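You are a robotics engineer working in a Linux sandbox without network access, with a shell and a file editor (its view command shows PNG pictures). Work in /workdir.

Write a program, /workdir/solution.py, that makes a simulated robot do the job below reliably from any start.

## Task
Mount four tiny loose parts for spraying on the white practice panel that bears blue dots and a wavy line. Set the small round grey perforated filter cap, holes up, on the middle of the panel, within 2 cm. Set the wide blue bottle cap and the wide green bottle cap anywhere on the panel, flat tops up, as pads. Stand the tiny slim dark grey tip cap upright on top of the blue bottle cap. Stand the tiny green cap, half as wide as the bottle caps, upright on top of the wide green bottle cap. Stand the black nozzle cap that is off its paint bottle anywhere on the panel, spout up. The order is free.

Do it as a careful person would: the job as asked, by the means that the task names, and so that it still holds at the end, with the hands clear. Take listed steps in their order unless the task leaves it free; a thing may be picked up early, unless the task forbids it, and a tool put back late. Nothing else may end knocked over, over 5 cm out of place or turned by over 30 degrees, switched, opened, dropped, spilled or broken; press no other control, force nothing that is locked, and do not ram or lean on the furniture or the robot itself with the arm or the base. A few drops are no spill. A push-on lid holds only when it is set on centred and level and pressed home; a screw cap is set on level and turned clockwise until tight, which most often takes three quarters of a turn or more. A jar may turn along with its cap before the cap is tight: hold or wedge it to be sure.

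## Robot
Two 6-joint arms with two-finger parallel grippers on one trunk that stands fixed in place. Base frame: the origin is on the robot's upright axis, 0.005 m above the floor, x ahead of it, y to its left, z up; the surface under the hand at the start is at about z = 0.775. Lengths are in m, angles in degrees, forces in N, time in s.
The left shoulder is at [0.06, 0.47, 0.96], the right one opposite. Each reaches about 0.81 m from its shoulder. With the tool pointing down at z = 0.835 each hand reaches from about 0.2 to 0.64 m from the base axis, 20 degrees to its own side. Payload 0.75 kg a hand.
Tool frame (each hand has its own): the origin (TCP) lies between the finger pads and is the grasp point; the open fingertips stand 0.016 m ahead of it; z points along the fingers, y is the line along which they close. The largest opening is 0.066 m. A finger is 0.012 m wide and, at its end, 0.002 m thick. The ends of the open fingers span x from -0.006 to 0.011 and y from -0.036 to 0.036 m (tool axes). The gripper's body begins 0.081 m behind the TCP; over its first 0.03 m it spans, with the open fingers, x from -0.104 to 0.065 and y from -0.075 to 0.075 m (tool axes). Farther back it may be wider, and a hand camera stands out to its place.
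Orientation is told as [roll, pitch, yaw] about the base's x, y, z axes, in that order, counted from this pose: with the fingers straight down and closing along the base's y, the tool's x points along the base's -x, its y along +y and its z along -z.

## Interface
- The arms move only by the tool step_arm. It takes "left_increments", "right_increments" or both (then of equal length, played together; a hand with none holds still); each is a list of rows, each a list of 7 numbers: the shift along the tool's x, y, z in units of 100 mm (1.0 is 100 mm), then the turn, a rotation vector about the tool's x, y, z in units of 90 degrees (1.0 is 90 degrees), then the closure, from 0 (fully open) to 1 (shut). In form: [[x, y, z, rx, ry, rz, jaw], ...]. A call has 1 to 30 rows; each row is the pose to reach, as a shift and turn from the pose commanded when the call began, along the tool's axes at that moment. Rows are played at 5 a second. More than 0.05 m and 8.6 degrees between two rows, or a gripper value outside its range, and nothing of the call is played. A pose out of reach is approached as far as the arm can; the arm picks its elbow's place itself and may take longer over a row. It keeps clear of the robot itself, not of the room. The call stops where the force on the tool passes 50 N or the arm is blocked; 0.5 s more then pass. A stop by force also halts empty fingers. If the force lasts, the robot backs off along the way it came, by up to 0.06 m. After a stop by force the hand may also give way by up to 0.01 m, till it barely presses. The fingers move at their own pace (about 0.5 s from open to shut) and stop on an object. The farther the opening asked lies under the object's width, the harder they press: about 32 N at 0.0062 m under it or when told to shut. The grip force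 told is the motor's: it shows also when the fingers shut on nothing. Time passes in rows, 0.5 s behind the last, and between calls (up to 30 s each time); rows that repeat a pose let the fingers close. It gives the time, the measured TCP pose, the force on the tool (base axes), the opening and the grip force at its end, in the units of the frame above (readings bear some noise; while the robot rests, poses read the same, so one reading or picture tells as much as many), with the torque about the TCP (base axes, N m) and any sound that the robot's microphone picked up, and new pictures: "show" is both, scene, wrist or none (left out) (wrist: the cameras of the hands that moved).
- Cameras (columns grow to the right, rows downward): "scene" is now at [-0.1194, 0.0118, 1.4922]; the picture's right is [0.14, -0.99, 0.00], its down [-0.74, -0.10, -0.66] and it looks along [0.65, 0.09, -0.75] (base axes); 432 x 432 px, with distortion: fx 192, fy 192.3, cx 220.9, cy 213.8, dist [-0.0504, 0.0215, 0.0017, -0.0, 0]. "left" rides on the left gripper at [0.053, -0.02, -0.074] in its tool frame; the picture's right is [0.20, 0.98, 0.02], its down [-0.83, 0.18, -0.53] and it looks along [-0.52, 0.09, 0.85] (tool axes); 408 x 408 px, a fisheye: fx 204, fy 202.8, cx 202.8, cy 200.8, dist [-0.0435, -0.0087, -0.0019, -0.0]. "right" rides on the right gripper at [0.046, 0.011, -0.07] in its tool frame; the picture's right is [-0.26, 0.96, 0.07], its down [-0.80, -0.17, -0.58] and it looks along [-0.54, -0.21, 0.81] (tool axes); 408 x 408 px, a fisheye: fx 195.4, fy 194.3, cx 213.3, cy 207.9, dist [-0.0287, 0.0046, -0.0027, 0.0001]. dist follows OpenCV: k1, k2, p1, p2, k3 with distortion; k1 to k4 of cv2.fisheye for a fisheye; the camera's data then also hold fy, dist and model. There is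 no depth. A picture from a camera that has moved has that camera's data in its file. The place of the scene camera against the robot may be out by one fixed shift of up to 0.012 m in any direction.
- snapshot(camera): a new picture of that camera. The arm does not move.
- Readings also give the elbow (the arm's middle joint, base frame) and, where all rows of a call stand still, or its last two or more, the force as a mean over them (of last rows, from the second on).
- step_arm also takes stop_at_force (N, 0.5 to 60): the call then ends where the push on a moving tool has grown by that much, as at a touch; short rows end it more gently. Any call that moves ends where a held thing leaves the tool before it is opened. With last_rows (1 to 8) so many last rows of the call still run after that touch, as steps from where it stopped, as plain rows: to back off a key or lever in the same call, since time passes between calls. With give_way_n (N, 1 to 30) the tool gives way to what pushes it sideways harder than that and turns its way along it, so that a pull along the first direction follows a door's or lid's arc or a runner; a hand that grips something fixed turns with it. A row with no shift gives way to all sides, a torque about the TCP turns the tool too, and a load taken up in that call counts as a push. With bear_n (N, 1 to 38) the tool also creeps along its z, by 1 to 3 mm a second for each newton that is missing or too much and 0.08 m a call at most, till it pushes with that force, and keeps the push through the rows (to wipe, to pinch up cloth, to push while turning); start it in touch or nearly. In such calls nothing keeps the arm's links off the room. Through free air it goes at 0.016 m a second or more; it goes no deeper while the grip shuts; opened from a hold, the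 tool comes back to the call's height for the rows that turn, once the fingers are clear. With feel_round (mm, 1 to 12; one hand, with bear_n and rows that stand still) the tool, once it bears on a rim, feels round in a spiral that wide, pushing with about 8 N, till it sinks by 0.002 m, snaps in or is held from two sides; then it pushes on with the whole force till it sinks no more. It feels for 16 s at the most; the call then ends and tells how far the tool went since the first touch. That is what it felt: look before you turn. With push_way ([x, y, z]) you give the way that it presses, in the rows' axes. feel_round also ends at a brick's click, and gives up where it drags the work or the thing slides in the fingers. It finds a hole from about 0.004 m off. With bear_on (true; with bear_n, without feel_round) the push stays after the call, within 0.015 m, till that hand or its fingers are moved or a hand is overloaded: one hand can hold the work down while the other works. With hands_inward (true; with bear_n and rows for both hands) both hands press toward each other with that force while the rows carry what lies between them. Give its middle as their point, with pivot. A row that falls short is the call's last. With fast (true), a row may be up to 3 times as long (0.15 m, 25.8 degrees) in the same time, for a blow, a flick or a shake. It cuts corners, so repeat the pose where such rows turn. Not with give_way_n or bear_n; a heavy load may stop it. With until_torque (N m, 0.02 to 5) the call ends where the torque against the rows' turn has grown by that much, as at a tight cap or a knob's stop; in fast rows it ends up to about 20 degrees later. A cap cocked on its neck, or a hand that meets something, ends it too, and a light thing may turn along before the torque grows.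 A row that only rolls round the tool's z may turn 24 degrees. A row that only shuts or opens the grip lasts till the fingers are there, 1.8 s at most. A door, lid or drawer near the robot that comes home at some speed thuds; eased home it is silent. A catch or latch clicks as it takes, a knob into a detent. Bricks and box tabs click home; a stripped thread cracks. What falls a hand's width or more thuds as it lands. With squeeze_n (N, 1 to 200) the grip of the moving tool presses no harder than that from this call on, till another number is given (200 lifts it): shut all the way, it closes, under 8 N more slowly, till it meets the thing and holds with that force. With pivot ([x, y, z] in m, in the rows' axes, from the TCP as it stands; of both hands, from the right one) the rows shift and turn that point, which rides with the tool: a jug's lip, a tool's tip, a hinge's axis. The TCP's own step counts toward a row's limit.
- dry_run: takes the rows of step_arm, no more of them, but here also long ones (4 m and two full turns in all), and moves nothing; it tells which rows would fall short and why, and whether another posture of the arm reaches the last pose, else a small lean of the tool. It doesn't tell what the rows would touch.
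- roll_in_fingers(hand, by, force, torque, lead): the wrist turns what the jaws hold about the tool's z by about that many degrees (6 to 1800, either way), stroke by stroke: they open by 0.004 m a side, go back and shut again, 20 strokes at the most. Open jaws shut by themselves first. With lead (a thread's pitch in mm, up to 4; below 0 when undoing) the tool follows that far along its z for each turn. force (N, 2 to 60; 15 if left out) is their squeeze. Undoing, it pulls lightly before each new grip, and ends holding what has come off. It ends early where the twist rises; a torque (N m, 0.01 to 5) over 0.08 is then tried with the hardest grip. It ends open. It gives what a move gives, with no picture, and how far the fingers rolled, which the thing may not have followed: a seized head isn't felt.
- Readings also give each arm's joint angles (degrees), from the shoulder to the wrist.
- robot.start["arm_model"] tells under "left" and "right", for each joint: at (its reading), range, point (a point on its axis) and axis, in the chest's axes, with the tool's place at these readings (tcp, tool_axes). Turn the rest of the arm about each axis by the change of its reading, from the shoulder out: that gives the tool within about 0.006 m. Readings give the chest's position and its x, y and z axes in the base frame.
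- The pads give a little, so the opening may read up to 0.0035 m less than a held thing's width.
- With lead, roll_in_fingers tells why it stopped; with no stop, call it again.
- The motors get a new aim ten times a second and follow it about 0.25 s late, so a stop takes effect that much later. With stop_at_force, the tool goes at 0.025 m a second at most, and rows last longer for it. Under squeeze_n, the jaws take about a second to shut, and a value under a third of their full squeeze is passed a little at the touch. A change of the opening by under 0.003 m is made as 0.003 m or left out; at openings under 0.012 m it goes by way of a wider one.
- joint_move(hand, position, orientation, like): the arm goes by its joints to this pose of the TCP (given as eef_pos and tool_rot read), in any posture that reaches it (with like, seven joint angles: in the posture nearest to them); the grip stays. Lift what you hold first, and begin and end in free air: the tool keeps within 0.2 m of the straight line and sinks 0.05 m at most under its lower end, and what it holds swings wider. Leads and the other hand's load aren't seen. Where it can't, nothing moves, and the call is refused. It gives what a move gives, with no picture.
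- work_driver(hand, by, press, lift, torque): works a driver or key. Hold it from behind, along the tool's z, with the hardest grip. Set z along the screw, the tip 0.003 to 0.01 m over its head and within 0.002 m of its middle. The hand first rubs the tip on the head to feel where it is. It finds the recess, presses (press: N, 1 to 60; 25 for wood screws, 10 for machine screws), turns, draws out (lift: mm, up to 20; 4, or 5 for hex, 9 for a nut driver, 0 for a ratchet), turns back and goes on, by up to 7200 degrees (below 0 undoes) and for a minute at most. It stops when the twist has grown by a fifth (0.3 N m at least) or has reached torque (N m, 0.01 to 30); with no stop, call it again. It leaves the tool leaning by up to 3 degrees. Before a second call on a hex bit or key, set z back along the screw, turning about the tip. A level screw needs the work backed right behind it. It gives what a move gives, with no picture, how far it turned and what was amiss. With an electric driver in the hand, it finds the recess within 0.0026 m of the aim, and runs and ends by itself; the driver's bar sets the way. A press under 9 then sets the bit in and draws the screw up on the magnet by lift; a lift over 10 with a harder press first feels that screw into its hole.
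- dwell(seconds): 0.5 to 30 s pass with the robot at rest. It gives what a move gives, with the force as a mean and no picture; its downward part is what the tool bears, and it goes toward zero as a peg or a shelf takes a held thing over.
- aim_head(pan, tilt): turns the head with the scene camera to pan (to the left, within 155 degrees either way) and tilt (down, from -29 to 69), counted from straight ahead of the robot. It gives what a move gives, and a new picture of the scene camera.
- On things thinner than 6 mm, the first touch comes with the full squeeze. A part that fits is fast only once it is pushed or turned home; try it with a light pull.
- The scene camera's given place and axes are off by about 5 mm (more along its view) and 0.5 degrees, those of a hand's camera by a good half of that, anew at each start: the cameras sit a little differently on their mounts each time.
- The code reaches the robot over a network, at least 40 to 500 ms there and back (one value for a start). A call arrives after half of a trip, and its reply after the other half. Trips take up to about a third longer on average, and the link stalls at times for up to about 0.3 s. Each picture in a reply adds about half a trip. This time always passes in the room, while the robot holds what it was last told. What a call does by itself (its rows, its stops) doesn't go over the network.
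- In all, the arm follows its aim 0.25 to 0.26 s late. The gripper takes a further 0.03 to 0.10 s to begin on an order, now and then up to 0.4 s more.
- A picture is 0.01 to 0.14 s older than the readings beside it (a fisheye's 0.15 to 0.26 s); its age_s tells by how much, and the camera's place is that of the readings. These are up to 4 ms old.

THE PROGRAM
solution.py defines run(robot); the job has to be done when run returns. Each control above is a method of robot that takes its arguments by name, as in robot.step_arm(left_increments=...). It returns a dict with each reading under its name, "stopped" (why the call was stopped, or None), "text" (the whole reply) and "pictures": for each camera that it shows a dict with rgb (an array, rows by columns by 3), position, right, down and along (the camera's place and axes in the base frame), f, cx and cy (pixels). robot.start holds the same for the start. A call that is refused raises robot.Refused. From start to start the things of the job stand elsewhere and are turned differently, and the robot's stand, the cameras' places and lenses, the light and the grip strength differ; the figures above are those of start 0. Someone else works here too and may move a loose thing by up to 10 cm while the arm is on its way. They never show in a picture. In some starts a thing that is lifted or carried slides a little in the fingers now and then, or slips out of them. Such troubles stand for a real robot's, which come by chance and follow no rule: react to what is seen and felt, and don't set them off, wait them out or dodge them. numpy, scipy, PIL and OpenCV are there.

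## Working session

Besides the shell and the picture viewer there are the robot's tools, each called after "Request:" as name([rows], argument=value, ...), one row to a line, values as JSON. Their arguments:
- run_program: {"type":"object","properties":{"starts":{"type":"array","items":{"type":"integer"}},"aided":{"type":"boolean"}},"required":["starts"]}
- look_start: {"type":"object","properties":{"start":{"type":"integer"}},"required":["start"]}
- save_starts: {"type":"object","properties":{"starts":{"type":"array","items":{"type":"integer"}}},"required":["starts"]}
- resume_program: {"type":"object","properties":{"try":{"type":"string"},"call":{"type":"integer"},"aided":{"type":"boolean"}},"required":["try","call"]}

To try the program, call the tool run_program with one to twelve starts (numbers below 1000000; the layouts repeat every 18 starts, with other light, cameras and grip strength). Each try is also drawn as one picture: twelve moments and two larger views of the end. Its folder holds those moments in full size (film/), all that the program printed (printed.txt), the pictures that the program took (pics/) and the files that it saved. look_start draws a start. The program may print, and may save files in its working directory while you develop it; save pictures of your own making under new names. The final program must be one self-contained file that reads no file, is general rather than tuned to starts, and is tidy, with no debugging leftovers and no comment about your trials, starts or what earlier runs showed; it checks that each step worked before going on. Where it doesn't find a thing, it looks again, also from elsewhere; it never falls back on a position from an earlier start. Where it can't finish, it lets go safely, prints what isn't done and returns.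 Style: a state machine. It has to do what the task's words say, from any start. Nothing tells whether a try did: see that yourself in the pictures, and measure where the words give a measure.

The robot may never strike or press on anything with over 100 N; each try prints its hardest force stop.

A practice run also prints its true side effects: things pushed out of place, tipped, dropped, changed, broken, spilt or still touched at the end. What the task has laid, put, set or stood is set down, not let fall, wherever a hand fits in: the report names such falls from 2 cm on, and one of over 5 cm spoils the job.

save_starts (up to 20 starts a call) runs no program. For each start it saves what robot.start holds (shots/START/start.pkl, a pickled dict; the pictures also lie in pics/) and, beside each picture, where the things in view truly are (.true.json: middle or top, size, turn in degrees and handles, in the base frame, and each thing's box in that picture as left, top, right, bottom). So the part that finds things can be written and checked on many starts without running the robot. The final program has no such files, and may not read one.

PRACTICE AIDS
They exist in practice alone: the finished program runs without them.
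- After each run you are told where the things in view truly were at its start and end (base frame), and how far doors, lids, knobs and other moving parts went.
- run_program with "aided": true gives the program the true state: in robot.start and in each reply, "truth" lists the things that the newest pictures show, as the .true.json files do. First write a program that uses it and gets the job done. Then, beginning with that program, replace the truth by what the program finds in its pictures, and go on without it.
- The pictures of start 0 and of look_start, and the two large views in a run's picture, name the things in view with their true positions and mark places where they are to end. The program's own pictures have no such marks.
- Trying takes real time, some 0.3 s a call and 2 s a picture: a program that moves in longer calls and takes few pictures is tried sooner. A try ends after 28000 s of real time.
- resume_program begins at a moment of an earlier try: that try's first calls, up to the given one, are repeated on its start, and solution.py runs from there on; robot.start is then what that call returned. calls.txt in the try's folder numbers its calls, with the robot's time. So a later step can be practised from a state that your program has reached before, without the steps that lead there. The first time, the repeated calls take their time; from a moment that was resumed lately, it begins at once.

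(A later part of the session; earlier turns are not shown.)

View /workdir/v/s0.png

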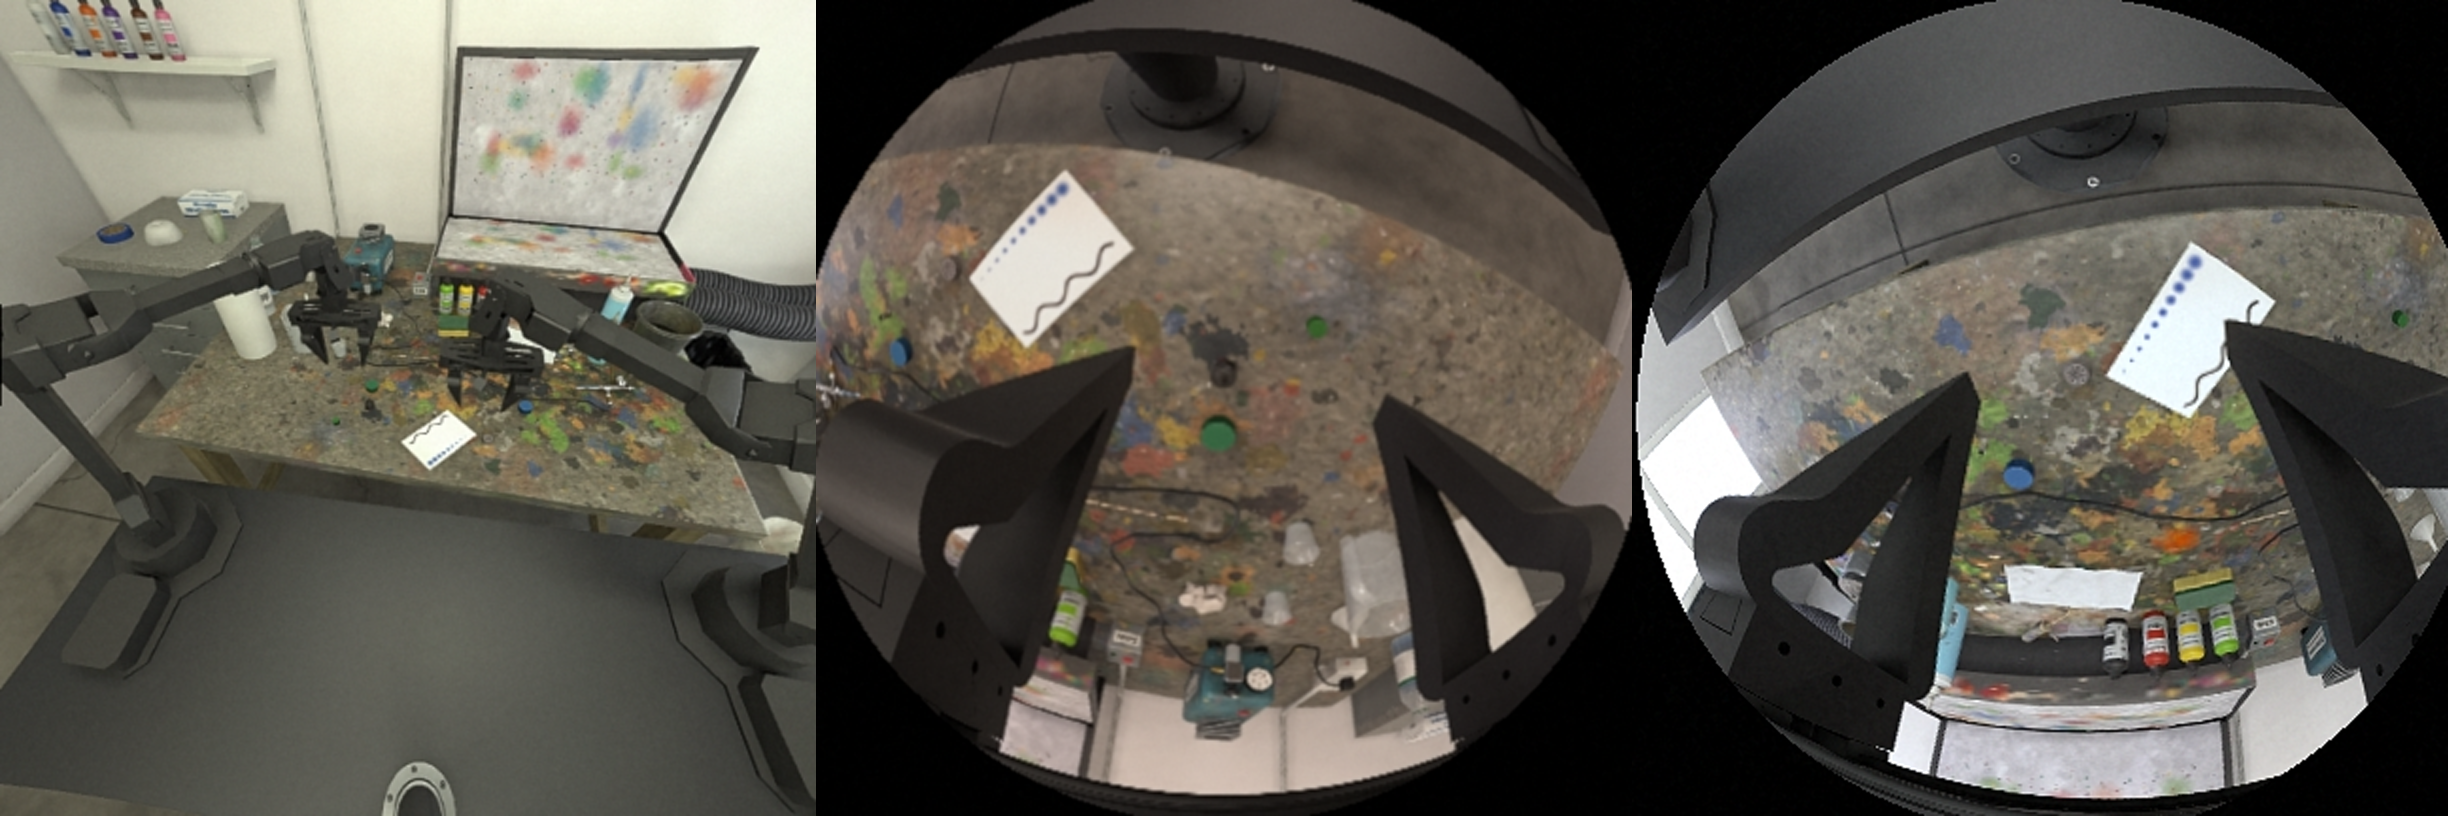

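View /workdir/v/s2.png

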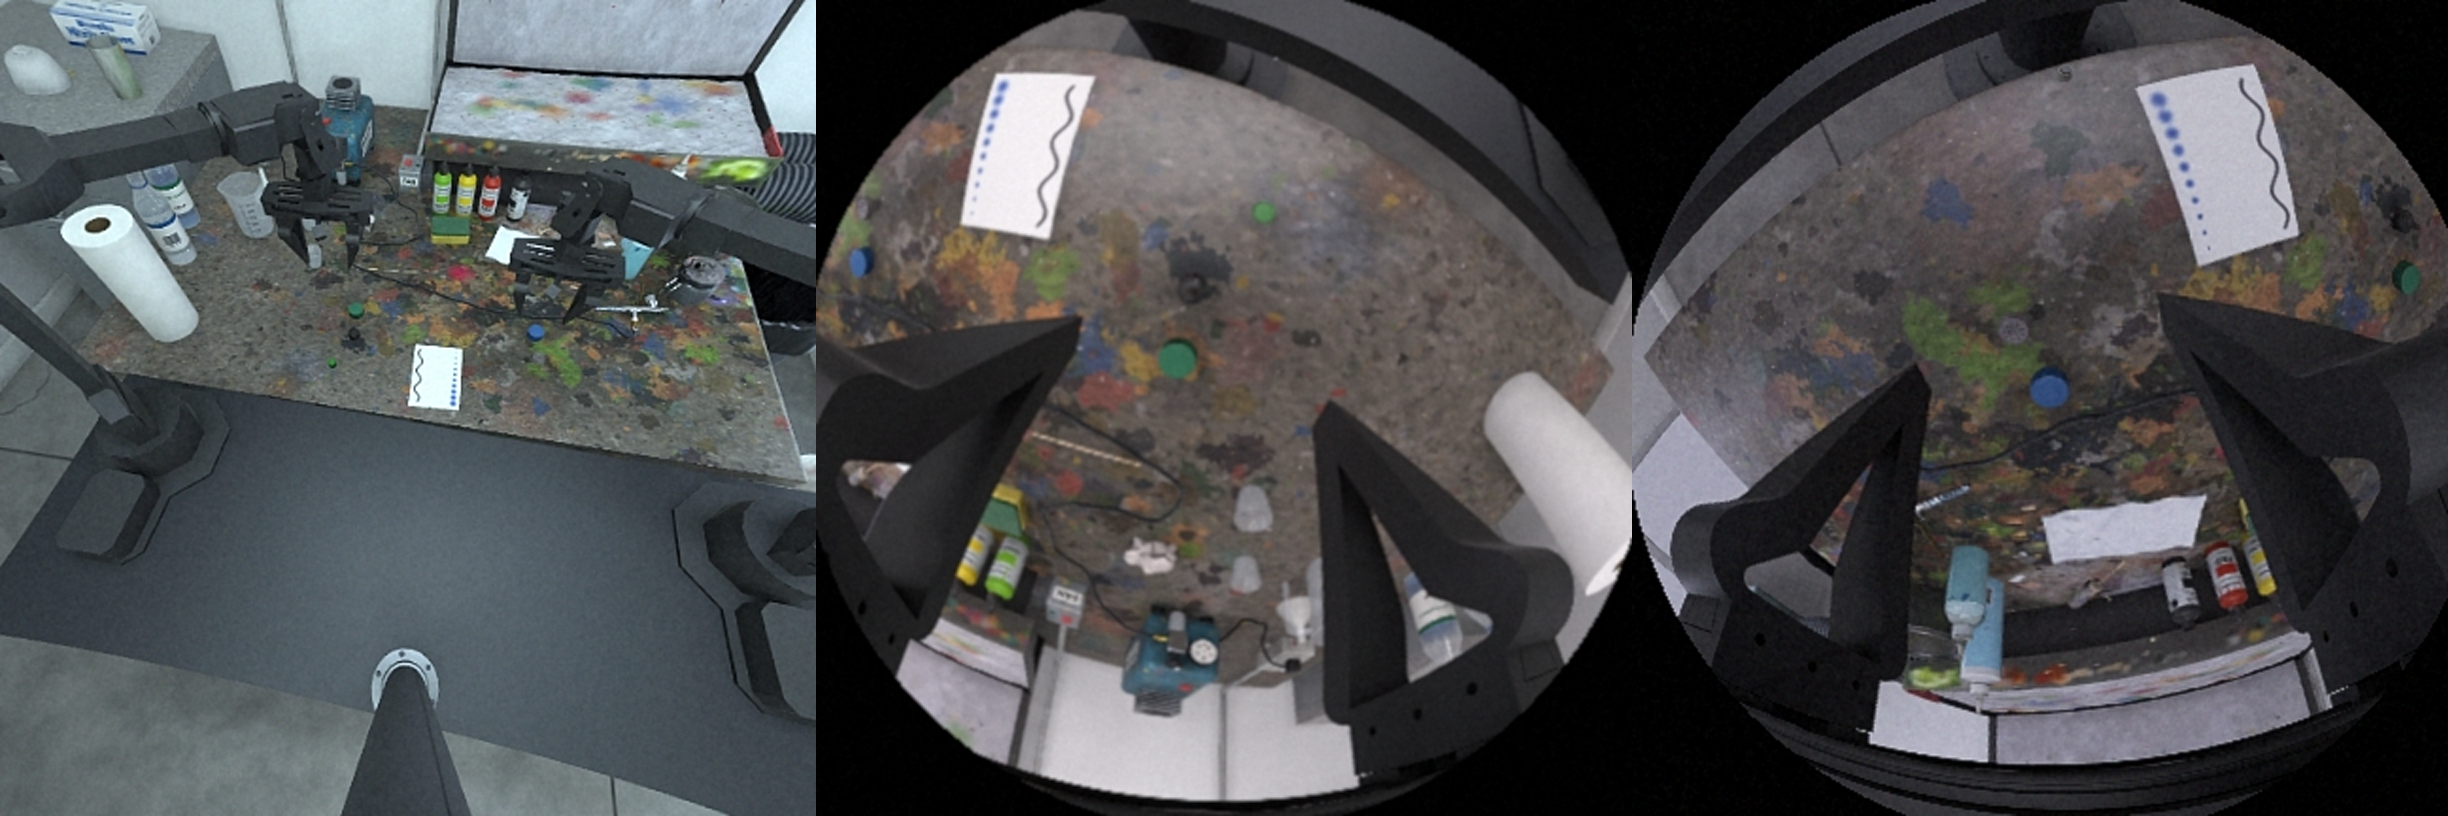

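View /workdir/v/s16.png

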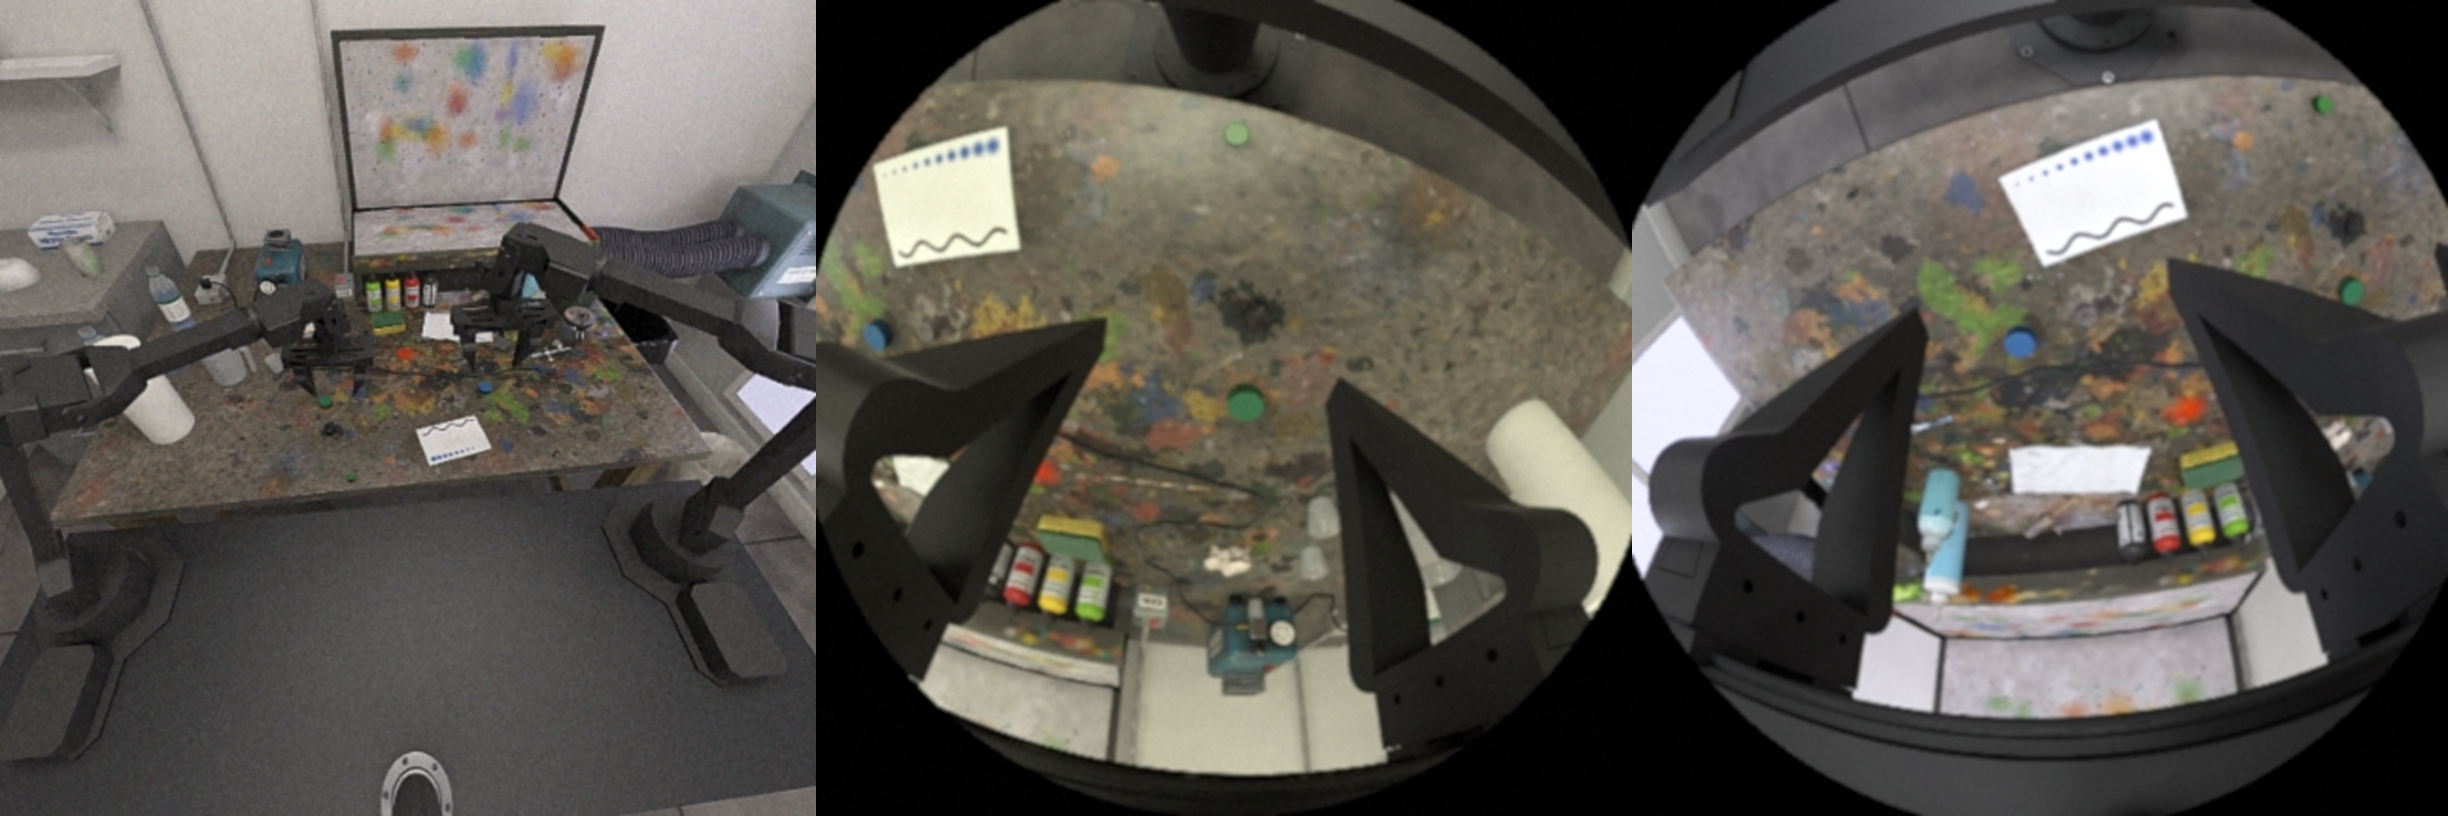

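```bash
cd /workdir; python3 -c "
import pkgutil
print(sorted(m.name for m in pkgutil.iter_modules() if not m.name.startswith('_')))
" | tr -d "'" | fold -w 200; which gcc g++ cc clang; python3 --version; lscpu | head -30; df -h /workdir /tmp
```

```text
[OpenGL, PIL, abc, absl, antigravity, argparse, array, ast, asyncio, base64, bdb, binascii, bisect, bz2, cProfile, calendar, cmath, cmd, code, codecs, codeop, collections, colorsys, compileall, concur
rent, configparser, contextlib, contextvars, copy, copyreg, csv, ctypes, curses, cv2, dataclasses, datetime, dbm, decimal, difflib, dis, doctest, email, encodings, ensurepip, enum, etils, fcntl, filec
mp, fileinput, fnmatch, fractions, fsspec, ftplib, functools, genericpath, getopt, getpass, gettext, glfw, glob, graphlib, grp, gzip, hashlib, heapq, hmac, html, http, idlelib, imaplib, importlib, imp
ortlib_resources, inspect, io, ipaddress, json, keyword, linecache, locale, logging, lzma, mailbox, math, mimetypes, mmap, modulefinder, mujoco, multiprocessing, netrc, ntpath, nturl2path, numbers, nu
mpy, opcode, operator, optparse, os, pathlib, pdb, pickle, pickletools, pkgutil, platform, plistlib, poplib, posixpath, pprint, profile, pstats, pty, py_compile, pyclbr, pydoc, pydoc_data, pyexpat, qu
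eue, quopri, random, re, readline, reprlib, resource, rlcompleter, robot_link, runpy, sched, scipy, secrets, select, selectors, shelve, shlex, shutil, signal, site, smtplib, socket, socketserver, sqli
te3, sre_compile, sre_constants, sre_parse, ssl, stat, statistics, string, stringprep, struct, subprocess, symtable, sysconfig, syslog, tab, tabnanny, tarfile, tempfile, termios, test, textwrap, this,
 threading, timeit, tkinter, token, tokenize, tomllib, trace, traceback, tracemalloc, tty, turtle, turtledemo, types, typing, typing_extensions, unicodedata, unittest, urllib, uuid, venv, warnings, wa
ve, weakref, webbrowser, wsgiref, xml, xmlrpc, xxlimited, xxlimited_35, xxsubtype, zipapp, zipfile, zipimport, zipp, zlib, zoneinfo]
Python 3.13.15
Filesystem      Size  Used Avail Use% Mounted on
/dev/vda        252G  1.5G   80G   2% /
/dev/vda        252G  1.5G   80G   2% /which: no gcc in (/usr/local/sbin:/usr/local/bin:/usr/sbin:/usr/bin:/sbin:/bin)
which: no g++ in (/usr/local/sbin:/usr/local/bin:/usr/sbin:/usr/bin:/sbin:/bin)
which: no cc in (/usr/local/sbin:/usr/local/bin:/usr/sbin:/usr/bin:/sbin:/bin)
which: no clang in (/usr/local/sbin:/usr/local/bin:/usr/sbin:/usr/bin:/sbin:/bin)
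bash: lscpu: command not found
```

Request:
save_starts(starts=[18,19,20,21,22,23,24,25,26,27,28,29,30,31,32,33,34,35,36,37])

```text
shots/18: start.pkl, pics/000_scene.true.json, pics/000_right.true.json, pics/000_left.true.json
shots/19: start.pkl, pics/000_scene.true.json, pics/000_right.true.json, pics/000_left.true.json
shots/20: start.pkl, pics/000_scene.true.json, pics/000_right.true.json, pics/000_left.true.json
shots/21: start.pkl, pics/000_scene.true.json, pics/000_right.true.json, pics/000_left.true.json
shots/22: start.pkl, pics/000_scene.true.json, pics/000_right.true.json, pics/000_left.true.json
shots/23: start.pkl, pics/000_scene.true.json, pics/000_right.true.json, pics/000_left.true.json
shots/24: start.pkl, pics/000_scene.true.json, pics/000_right.true.json, pics/000_left.true.json
shots/25: start.pkl, pics/000_scene.true.json, pics/000_right.true.json, pics/000_left.true.json
shots/26: start.pkl, pics/000_scene.true.json, pics/000_right.true.json, pics/000_left.true.json
shots/27: start.pkl, pics/000_scene.true.json, pics/000_right.true.json, pics/000_left.true.json
shots/28: start.pkl, pics/000_scene.true.json, pics/000_right.true.json, pics/000_left.true.json
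shots/29: start.pkl, pics/000_scene.true.json, pics/000_right.true.json, pics/000_left.true.json
shots/30: start.pkl, pics/000_scene.true.json, pics/000_right.true.json, pics/000_left.true.json
shots/31: start.pkl, pics/000_scene.true.json, pics/000_right.true.json, pics/000_left.true.json
shots/32: start.pkl, pics/000_scene.true.json, pics/000_right.true.json, pics/000_left.true.json
shots/33: start.pkl, pics/000_scene.true.json, pics/000_right.true.json, pics/000_left.true.json
shots/34: start.pkl, pics/000_scene.true.json, pics/000_right.true.json, pics/000_left.true.json
shots/35: start.pkl, pics/000_scene.true.json, pics/000_right.true.json, pics/000_left.true.json
shots/36: start.pkl, pics/000_scene.true.json, pics/000_right.true.json, pics/000_left.true.json
shots/37: start.pkl, pics/000_scene.true.json, pics/000_right.true.json, pics/000_left.true.json
```

Request:
save_starts(starts=[38,39,40,41,42,43,44,45,46,47,48,49,50,51,52,53,54,55,56,57])

```text
shots/38: start.pkl, pics/000_scene.true.json, pics/000_right.true.json, pics/000_left.true.json
shots/39: start.pkl, pics/000_scene.true.json, pics/000_right.true.json, pics/000_left.true.json
shots/40: start.pkl, pics/000_scene.true.json, pics/000_right.true.json, pics/000_left.true.json
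shots/41: start.pkl, pics/000_scene.true.json, pics/000_right.true.json, pics/000_left.true.json
shots/42: start.pkl, pics/000_scene.true.json, pics/000_right.true.json, pics/000_left.true.json
shots/43: start.pkl, pics/000_scene.true.json, pics/000_right.true.json, pics/000_left.true.json
shots/44: start.pkl, pics/000_scene.true.json, pics/000_right.true.json, pics/000_left.true.json
shots/45: start.pkl, pics/000_scene.true.json, pics/000_right.true.json, pics/000_left.true.json
shots/46: start.pkl, pics/000_scene.true.json, pics/000_right.true.json, pics/000_left.true.json
shots/47: start.pkl, pics/000_scene.true.json, pics/000_right.true.json, pics/000_left.true.json
shots/48: start.pkl, pics/000_scene.true.json, pics/000_right.true.json, pics/000_left.true.json
shots/49: start.pkl, pics/000_scene.true.json, pics/000_right.true.json, pics/000_left.true.json
shots/50: start.pkl, pics/000_scene.true.json, pics/000_right.true.json, pics/000_left.true.json
shots/51: start.pkl, pics/000_scene.true.json, pics/000_right.true.json, pics/000_left.true.json
shots/52: start.pkl, pics/000_scene.true.json, pics/000_right.true.json, pics/000_left.true.json
shots/53: start.pkl, pics/000_scene.true.json, pics/000_right.true.json, pics/000_left.true.json
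shots/54: start.pkl, pics/000_scene.true.json, pics/000_right.true.json, pics/000_left.true.json
shots/55: start.pkl, pics/000_scene.true.json, pics/000_right.true.json, pics/000_left.true.json
shots/56: start.pkl, pics/000_scene.true.json, pics/000_right.true.json, pics/000_left.true.json
shots/57: start.pkl, pics/000_scene.true.json, pics/000_right.true.json, pics/000_left.true.json
```

```bash
cd /workdir; cat > tab.py <<'E'
import json,pickle,sys
for s in sorted(range(58),key=lambda s:(s%18,s)):
    t=json.load(open(f'shots/{s}/pics/000_scene.true.json'))
    out=[]
    for th in t['things']:
        if th['name'] in('filter cap','practice panel','bottle cap','small tip cap','spare green cap','nozzle cap') and th['centre'][2]<.85:
            out.append('%s %.3f,%.3f %s t%d'%(th['name'][:3],*th['centre'][:2],'x'.join(str(round(1000*a)) for a in th['size'][1:]),th['tilt']))
    print(s,' | '.join(out), t['things'][0]['foot_top_z'][0])
E
python3 tab.py
```

```text
0 fil 0.402,-0.083 24x8 t0 | pra 0.390,0.031 100x3 t0 | bot 0.510,-0.177 34x16 t0 | bot 0.530,0.223 34x16 t0 | sma 0.464,-0.203 11x20 t0 | spa 0.403,0.286 17x13 t0 | noz 0.465,0.215 24x33 t0 0.775
18 fil 0.402,-0.083 24x8 t0 | pra 0.390,0.031 100x3 t0 | bot 0.510,-0.177 34x16 t0 | bot 0.530,0.223 34x16 t0 | sma 0.464,-0.203 11x20 t0 | spa 0.403,0.286 17x13 t0 | noz 0.465,0.215 24x33 t0 0.775
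36 fil 0.402,-0.083 24x8 t0 | pra 0.390,0.030 100x3 t0 | bot 0.509,-0.178 34x16 t0 | bot 0.530,0.223 34x16 t0 | sma 0.464,-0.204 11x20 t0 | spa 0.403,0.286 17x13 t0 | noz 0.465,0.215 24x33 t0 0.775
54 fil 0.402,-0.083 24x8 t0 | pra 0.390,0.031 100x3 t0 | bot 0.510,-0.177 34x16 t0 | bot 0.530,0.223 34x16 t0 | sma 0.464,-0.203 11x20 t0 | spa 0.403,0.286 17x13 t0 | noz 0.465,0.215 24x33 t0 0.775
1 fil 0.353,-0.212 24x8 t0 | pra 0.274,-0.052 100x3 t0 | bot 0.473,-0.211 34x16 t0 | bot 0.463,0.182 34x16 t0 | sma 0.379,-0.326 11x20 t0 | spa 0.281,0.124 17x13 t0 | noz 0.394,0.170 24x33 t0 0.787
19 fil 0.353,-0.212 24x8 t0 | pra 0.274,-0.052 100x3 t0 | bot 0.473,-0.211 34x16 t0 | bot 0.463,0.182 34x16 t0 | sma 0.379,-0.325 11x20 t0 | spa 0.281,0.124 17x13 t0 | noz 0.394,0.170 24x33 t0 0.787
37 fil 0.353,-0.212 24x8 t0 | pra 0.274,-0.052 100x3 t0 | bot 0.473,-0.211 34x16 t0 | bot 0.463,0.182 34x16 t0 | sma 0.379,-0.325 11x20 t0 | spa 0.281,0.124 17x13 t0 | noz 0.394,0.170 24x33 t0 0.787
55 fil 0.353,-0.212 24x8 t0 | pra 0.274,-0.052 100x3 t0 | bot 0.473,-0.211 34x16 t0 | bot 0.463,0.182 34x16 t0 | spa 0.281,0.124 17x13 t0 | noz 0.394,0.170 24x33 t0 0.787
2 fil 0.406,-0.165 24x8 t0 | pra 0.321,0.037 100x3 t0 | bot 0.468,-0.157 34x16 t0 | bot 0.454,0.239 34x16 t0 | sma 0.227,-0.063 11x20 t0 | spa 0.308,0.254 17x13 t0 | noz 0.390,0.227 24x33 t0 0.772
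20 fil 0.406,-0.165 24x8 t0 | pra 0.321,0.037 100x3 t0 | bot 0.468,-0.157 34x16 t0 | bot 0.454,0.239 34x16 t0 | sma 0.228,-0.063 11x20 t0 | spa 0.308,0.254 17x13 t0 | noz 0.390,0.228 24x33 t0 0.772
38 fil 0.406,-0.165 24x8 t0 | pra 0.321,0.037 100x3 t0 | bot 0.468,-0.157 34x16 t0 | bot 0.454,0.239 34x16 t0 | sma 0.227,-0.063 11x20 t0 | spa 0.308,0.254 17x13 t0 | noz 0.390,0.227 24x33 t0 0.772
56 fil 0.406,-0.165 24x8 t0 | pra 0.321,0.037 100x3 t0 | bot 0.468,-0.157 34x16 t0 | bot 0.454,0.239 34x16 t0 | spa 0.308,0.254 17x13 t0 | noz 0.390,0.228 24x33 t0 0.772
3 fil 0.357,-0.064 24x8 t0 | pra 0.325,0.066 100x3 t0 | bot 0.525,-0.135 34x16 t0 | bot 0.479,0.251 34x16 t0 | sma 0.452,-0.129 11x20 t0 | spa 0.407,0.173 17x13 t0 | noz 0.403,0.230 24x33 t0 0.773
21 fil 0.357,-0.065 24x8 t0 | pra 0.325,0.066 100x3 t0 | bot 0.525,-0.136 34x16 t0 | bot 0.479,0.251 34x16 t0 | sma 0.452,-0.129 11x20 t0 | spa 0.407,0.172 17x13 t0 | noz 0.403,0.230 24x33 t0 0.773
39 fil 0.357,-0.065 24x8 t0 | pra 0.325,0.066 100x3 t0 | bot 0.525,-0.136 34x16 t0 | bot 0.479,0.251 34x16 t0 | sma 0.452,-0.129 11x20 t0 | spa 0.407,0.172 17x13 t0 | noz 0.403,0.230 24x33 t0 0.773
57 fil 0.357,-0.064 24x8 t0 | pra 0.325,0.066 100x3 t0 | bot 0.525,-0.135 34x16 t0 | bot 0.479,0.251 34x16 t0 | sma 0.452,-0.129 11x20 t0 | spa 0.407,0.173 17x13 t0 | noz 0.403,0.230 24x33 t0 0.773
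4 fil 0.369,-0.183 24x8 t0 | pra 0.328,0.014 100x3 t0 | bot 0.510,-0.169 34x16 t0 | bot 0.485,0.207 34x16 t0 | sma 0.405,-0.105 11x20 t0 | spa 0.403,0.108 17x13 t0 | noz 0.415,0.215 24x33 t0 0.778
22 fil 0.369,-0.183 24x8 t0 | pra 0.328,0.014 100x3 t0 | bot 0.510,-0.169 34x16 t0 | bot 0.485,0.207 34x16 t0 | sma 0.405,-0.105 11x20 t0 | spa 0.403,0.108 17x13 t0 | noz 0.415,0.215 24x33 t0 0.778
40 fil 0.369,-0.183 24x8 t0 | pra 0.328,0.014 100x3 t0 | bot 0.510,-0.169 34x16 t0 | bot 0.485,0.207 34x16 t0 | sma 0.405,-0.105 11x20 t0 | spa 0.403,0.108 17x13 t0 | noz 0.415,0.215 24x33 t0 0.778
5 fil 0.517,-0.256 24x8 t0 | pra 0.381,0.027 100x3 t0 | bot 0.508,-0.167 34x16 t0 | bot 0.489,0.211 34x16 t0 | sma 0.442,-0.220 11x20 t0 | spa 0.325,0.249 17x13 t0 | noz 0.418,0.225 24x33 t0 0.78
23 fil 0.517,-0.256 24x8 t0 | pra 0.381,0.027 100x3 t0 | bot 0.508,-0.167 34x16 t0 | bot 0.489,0.211 34x16 t0 | sma 0.442,-0.220 11x20 t0 | spa 0.325,0.249 17x13 t0 | noz 0.418,0.225 24x33 t0 0.78
41 fil 0.517,-0.256 24x8 t0 | pra 0.381,0.027 100x3 t0 | bot 0.508,-0.167 34x16 t0 | bot 0.489,0.211 34x16 t0 | sma 0.442,-0.220 11x20 t0 | spa 0.325,0.249 17x13 t0 | noz 0.418,0.225 24x33 t0 0.78
6 fil 0.501,-0.261 24x8 t0 | pra 0.444,0.044 100x3 t0 | bot 0.539,-0.171 34x16 t0 | bot 0.544,0.216 34x16 t0 | sma 0.444,-0.143 11x20 t0 | spa 0.477,0.310 17x13 t0 | noz 0.472,0.216 24x33 t0 0.771
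24 fil 0.501,-0.260 24x8 t0 | pra 0.444,0.044 100x3 t0 | bot 0.540,-0.170 34x16 t0 | bot 0.544,0.216 34x16 t0 | sma 0.444,-0.143 11x20 t0 | spa 0.477,0.310 17x13 t0 | noz 0.472,0.216 24x33 t0 0.771
42 fil 0.501,-0.261 24x8 t0 | pra 0.444,0.044 100x3 t0 | bot 0.539,-0.171 34x16 t0 | bot 0.544,0.216 34x16 t0 | sma 0.444,-0.143 11x20 t0 | spa 0.477,0.310 17x13 t0 | noz 0.472,0.216 24x33 t0 0.771
7 fil 0.491,-0.319 24x8 t0 | pra 0.416,-0.016 100x3 t0 | bot 0.550,-0.181 34x16 t0 | bot 0.562,0.195 34x16 t0 | spa 0.420,0.137 17x13 t0 | noz 0.498,0.203 24x33 t0 0.777
25 fil 0.491,-0.319 24x8 t0 | pra 0.416,-0.016 100x3 t0 | bot 0.550,-0.181 34x16 t0 | bot 0.562,0.195 34x16 t0 | sma 0.526,-0.226 11x20 t0 | spa 0.420,0.137 17x13 t0 | noz 0.498,0.203 24x33 t0 0.777
43 fil 0.491,-0.319 24x8 t0 | pra 0.416,-0.016 100x3 t0 | bot 0.550,-0.181 34x16 t0 | bot 0.562,0.195 34x16 t0 | spa 0.420,0.137 17x13 t0 | noz 0.498,0.203 24x33 t0 0.777
8 fil 0.497,-0.104 24x8 t0 | pra 0.401,0.076 100x3 t0 | bot 0.506,-0.181 34x16 t0 | bot 0.524,0.210 34x16 t0 | sma 0.395,-0.079 11x20 t0 | spa 0.378,0.282 17x13 t0 | noz 0.464,0.209 24x33 t0 0.777
26 fil 0.497,-0.104 24x8 t0 | pra 0.401,0.076 100x3 t0 | bot 0.506,-0.181 34x16 t0 | bot 0.524,0.210 34x16 t0 | sma 0.395,-0.079 11x20 t0 | spa 0.378,0.282 17x13 t0 | noz 0.464,0.209 24x33 t0 0.777
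44 fil 0.497,-0.104 24x8 t0 | pra 0.401,0.076 100x3 t0 | bot 0.506,-0.181 34x16 t0 | bot 0.524,0.210 34x16 t0 | sma 0.395,-0.079 11x20 t0 | spa 0.378,0.282 17x13 t0 | noz 0.464,0.209 24x33 t0 0.777
9 fil 0.411,-0.241 24x8 t0 | pra 0.332,-0.094 100x3 t0 | bot 0.492,-0.244 34x16 t0 | bot 0.524,0.149 34x16 t0 | sma 0.269,-0.245 11x20 t0 | spa 0.411,0.064 17x13 t0 | noz 0.461,0.152 24x33 t0 0.786
27 fil 0.411,-0.241 24x8 t0 | pra 0.332,-0.094 100x3 t0 | bot 0.492,-0.244 34x16 t0 | bot 0.524,0.149 34x16 t0 | sma 0.269,-0.245 11x20 t0 | spa 0.411,0.064 17x13 t0 | noz 0.461,0.152 24x33 t0 0.786
45 fil 0.411,-0.241 24x8 t0 | pra 0.332,-0.094 100x3 t0 | bot 0.492,-0.244 34x16 t0 | bot 0.524,0.149 34x16 t0 | sma 0.269,-0.245 11x20 t0 | spa 0.411,0.064 17x13 t0 | noz 0.461,0.152 24x33 t0 0.786
10 fil 0.464,-0.279 24x8 t0 | pra 0.443,0.029 100x3 t0 | bot 0.506,-0.212 34x16 t0 | bot 0.513,0.171 34x16 t0 | sma 0.400,-0.312 11x20 t0 | spa 0.321,0.038 17x13 t0 | noz 0.436,0.163 24x33 t0 0.782
28 fil 0.464,-0.279 24x8 t0 | pra 0.443,0.029 100x3 t0 | bot 0.506,-0.212 34x16 t0 | bot 0.513,0.171 34x16 t0 | sma 0.400,-0.312 11x20 t0 | spa 0.321,0.038 17x13 t0 | noz 0.436,0.163 24x33 t0 0.782
46 fil 0.464,-0.279 24x8 t0 | pra 0.443,0.029 100x3 t0 | bot 0.506,-0.212 34x16 t0 | bot 0.513,0.171 34x16 t0 | sma 0.400,-0.312 11x20 t0 | spa 0.321,0.038 17x13 t0 | noz 0.436,0.163 24x33 t0 0.782
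11 fil 0.506,-0.171 24x8 t0 | pra 0.430,0.038 100x3 t0 | bot 0.535,-0.216 34x16 t0 | bot 0.513,0.170 34x16 t0 | sma 0.372,-0.279 11x20 t0 | spa 0.361,0.203 17x13 t0 | noz 0.430,0.172 24x33 t0 0.781
29 fil 0.506,-0.171 24x8 t0 | pra 0.430,0.038 100x3 t0 | bot 0.535,-0.216 34x16 t0 | bot 0.513,0.170 34x16 t0 | sma 0.372,-0.279 11x20 t0 | spa 0.361,0.203 17x13 t0 | noz 0.430,0.172 24x33 t0 0.781
47 fil 0.506,-0.171 24x8 t0 | pra 0.429,0.038 100x3 t0 | bot 0.535,-0.216 34x16 t0 | bot 0.513,0.170 34x16 t0 | sma 0.372,-0.279 11x20 t0 | spa 0.361,0.203 17x13 t0 | noz 0.430,0.172 24x33 t0 0.781
12 fil 0.395,-0.115 24x8 t0 | pra 0.385,0.036 100x3 t0 | bot 0.515,-0.168 34x16 t0 | bot 0.491,0.218 34x16 t0 | sma 0.352,-0.271 11x20 t0 | spa 0.314,0.197 17x13 t0 | noz 0.399,0.229 24x33 t0 0.789
30 fil 0.395,-0.115 24x8 t0 | pra 0.385,0.036 100x3 t0 | bot 0.515,-0.169 34x16 t0 | bot 0.491,0.218 34x16 t0 | sma 0.352,-0.272 11x20 t0 | spa 0.314,0.197 17x13 t0 | noz 0.400,0.229 24x33 t0 0.789
48 fil 0.395,-0.115 24x8 t0 | pra 0.385,0.036 100x3 t0 | bot 0.515,-0.169 34x16 t0 | bot 0.491,0.218 34x16 t0 | sma 0.352,-0.272 11x20 t0 | spa 0.314,0.197 17x13 t0 | noz 0.400,0.229 24x33 t0 0.789
13 fil 0.324,-0.228 24x8 t0 | pra 0.432,0.078 100x3 t0 | bot 0.498,-0.171 34x16 t0 | bot 0.482,0.206 34x16 t0 | sma 0.327,-0.045 11x20 t0 | spa 0.284,0.314 17x13 t0 | noz 0.414,0.201 24x33 t0 0.789
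31 fil 0.324,-0.228 24x8 t0 | pra 0.432,0.078 100x3 t0 | bot 0.498,-0.171 34x16 t0 | bot 0.482,0.206 34x16 t0 | sma 0.327,-0.045 11x20 t0 | spa 0.284,0.314 17x13 t0 | noz 0.414,0.201 24x33 t0 0.789
49 fil 0.324,-0.228 24x8 t0 | pra 0.432,0.078 100x3 t0 | bot 0.498,-0.171 34x16 t0 | bot 0.482,0.206 34x16 t0 | sma 0.327,-0.045 11x20 t0 | spa 0.284,0.314 17x13 t0 | noz 0.414,0.201 24x33 t0 0.789
14 fil 0.338,-0.325 24x8 t0 | pra 0.337,0.030 100x3 t0 | bot 0.498,-0.206 34x16 t0 | bot 0.504,0.176 34x16 t0 | sma 0.302,-0.113 11x20 t0 | spa 0.359,0.195 17x13 t0 | noz 0.433,0.170 24x33 t0 0.778
32 fil 0.338,-0.325 24x8 t0 | pra 0.337,0.030 100x3 t0 | bot 0.498,-0.206 34x16 t0 | bot 0.504,0.177 34x16 t0 | sma 0.302,-0.113 11x20 t0 | spa 0.358,0.195 17x13 t0 | noz 0.432,0.170 24x33 t0 0.778
50 fil 0.338,-0.325 24x8 t0 | pra 0.337,0.030 100x3 t0 | bot 0.498,-0.206 34x16 t0 | bot 0.504,0.177 34x16 t0 | sma 0.302,-0.113 11x20 t0 | spa 0.358,0.195 17x13 t0 | noz 0.432,0.170 24x33 t0 0.778
15 fil 0.411,-0.218 24x8 t0 | pra 0.430,-0.067 100x3 t0 | bot 0.504,-0.166 34x16 t0 | bot 0.475,0.224 34x16 t0 | sma 0.343,-0.287 11x20 t0 | spa 0.271,0.098 17x13 t0 | noz 0.407,0.214 24x33 t0 0.786
33 fil 0.411,-0.218 24x8 t0 | pra 0.430,-0.067 100x3 t0 | bot 0.504,-0.166 34x16 t0 | bot 0.475,0.224 34x16 t0 | sma 0.343,-0.287 11x20 t0 | spa 0.271,0.098 17x13 t0 | noz 0.407,0.214 24x33 t0 0.786
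51 fil 0.411,-0.218 24x8 t0 | pra 0.430,-0.067 100x3 t0 | bot 0.504,-0.166 34x16 t0 | bot 0.475,0.224 34x16 t0 | sma 0.343,-0.287 11x20 t0 | spa 0.271,0.098 17x13 t0 | noz 0.407,0.214 24x33 t0 0.786
16 fil 0.478,-0.171 24x8 t0 | pra 0.350,-0.141 100x3 t0 | bot 0.495,-0.247 34x16 t0 | bot 0.485,0.161 34x16 t0 | sma 0.285,-0.360 11x20 t0 | spa 0.268,0.093 17x13 t0 | noz 0.399,0.146 24x33 t0 0.785
34 fil 0.478,-0.171 24x8 t0 | pra 0.350,-0.141 100x3 t0 | bot 0.495,-0.247 34x16 t0 | bot 0.485,0.161 34x16 t0 | sma 0.285,-0.360 11x20 t0 | spa 0.268,0.093 17x13 t0 | noz 0.399,0.146 24x33 t0 0.785
52 fil 0.478,-0.171 24x8 t0 | pra 0.350,-0.141 100x3 t0 | bot 0.495,-0.247 34x16 t0 | bot 0.485,0.161 34x16 t0 | sma 0.285,-0.360 11x20 t0 | spa 0.268,0.093 17x13 t0 | noz 0.399,0.146 24x33 t0 0.785
17 fil 0.474,-0.276 24x8 t0 | pra 0.354,0.037 100x3 t0 | bot 0.503,-0.201 34x16 t0 | bot 0.527,0.192 34x16 t0 | sma 0.396,-0.118 11x20 t0 | spa 0.336,0.171 17x13 t0 | noz 0.461,0.211 24x33 t0 0.789
35 fil 0.474,-0.276 24x8 t0 | pra 0.354,0.037 100x3 t0 | bot 0.503,-0.201 34x16 t0 | bot 0.527,0.192 34x16 t0 | sma 0.396,-0.118 11x20 t0 | spa 0.336,0.171 17x13 t0 | noz 0.461,0.211 24x33 t0 0.789
53 fil 0.474,-0.276 24x8 t0 | pra 0.354,0.037 100x3 t0 | bot 0.503,-0.201 34x16 t0 | bot 0.527,0.192 34x16 t0 | sma 0.396,-0.118 11x20 t0 | spa 0.336,0.171 17x13 t0 | noz 0.461,0.211 24x33 t0 0.789
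```

```bash
cd /workdir; cat > solution.py <<'E'
import numpy as np, pickle
from scipy.spatial.transform import Rotation as Rot
R0=np.diag([-1.,1,-1])
SH={'left':np.array([.06,.47]),'right':np.array([.06,-.47])}
def rot(rpy): return Rot.from_euler('xyz',rpy,degrees=True).as_matrix()@R0
def ori(h,xy,lean=0,dyaw=0):
    d=np.array(xy[:2])-SH[h]
    return rot([0,-lean,np.degrees(np.arctan2(d[1],d[0]))+dyaw])
def run(robot):
    log=[('start',None,robot.start)]
    cmd={h:(np.array(robot.start[h+'_eef_pos']),rot(robot.start[h+'_tool_rot'])) for h in SH}
    def go(tag,goals,jaw=0,show='wrist',hold=2):
        n=1;dl={}
        for h,(p,R) in goals.items():
            p0,Rc=cmd[h]
            d=Rc.T@(np.array(p)-p0); r=Rot.from_matrix(Rc.T@R).as_rotvec()
            dl[h]=(d,r); n=max(n,int(np.ceil(np.linalg.norm(d)/.03)),int(np.ceil(np.degrees(np.linalg.norm(r))/7)))
            cmd[h]=(np.array(p),R)
        kw={}
        for h,(d,r) in dl.items():
            kw[h+'_increments']=[[*map(float,d*10*t),*map(float,r*2/np.pi*t),jaw] for t in list(np.arange(1,n+1)/n)+[1]*hold]
        if show: kw['show']=show
        r=robot.step_arm(**kw)
        log.append((tag,dict(cmd),r))
        for h in goals:
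            print(tag,h,r['time_s'],np.round(cmd[h][0],4),np.round(1000*(r[h+'_eef_pos']-cmd[h][0]),1),np.round(np.degrees(Rot.from_matrix(rot(r[h+'_tool_rot'])@cmd[h][1].T).as_rotvec()),1),r[h+'_contact_force'],r[h+'_joint angles'],r['stopped'])
        return r
    L=[(.28,.33),(.38,.31),(.46,.27),(.48,.17),(.38,.18),(.28,.19),(.28,.06),(.38,.06),(.46,.07)]
    Rr=[(.28,-.06),(.38,-.06),(.46,-.07),(.48,-.17),(.38,-.18),(.28,-.19),(.28,-.33),(.38,-.31),(.48,-.29)]
    for i,(a,b) in enumerate(zip(L,Rr)):
        r=go('sv%d'%i,{'left':([*a,.92],ori('left',a,10)),'right':([*b,.92],ori('right',b,10))})
    print(r['text'])
    T={}
    for _,_,x in log:
        tr=x['truth']
        for t in (tr['things'] if isinstance(tr,dict) else tr):
            n=t['name']
            if n=='bottle cap': n+=' blue' if t['centre'][1]<0 else ' green'
            if t['centre'][2]<.85: T[n]=t
    z0=T['practice panel']['foot_top_z'][0]
    for a,b in (('nozzle cap','small tip cap'),('spare green cap','filter cap'),('bottle cap green','bottle cap blue')):
        pa=T[a]['centre'][:2];pb=T[b]['centre'][:2]
        for dz in (.11,.075):
            go('near',{'left':([*pa,z0+dz+.005],ori('left',pa,10)),'right':([*pb,z0+dz-.005],ori('right',pb,10))})
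    go('shut',{'left':([.33,.12,.93],rot([0,0,-70])),'right':([.33,-.14,.99],rot([0,-50,70]))},jaw=1,show='both')
    go('half',{'left':([.33,.12,.93],rot([0,0,0])),'right':([.33,-.14,.99],rot([0,-50,70]))},jaw=.5,show='both')
    pickle.dump(log,open('log.pkl','wb'))
E
```

```text
(no output)
```

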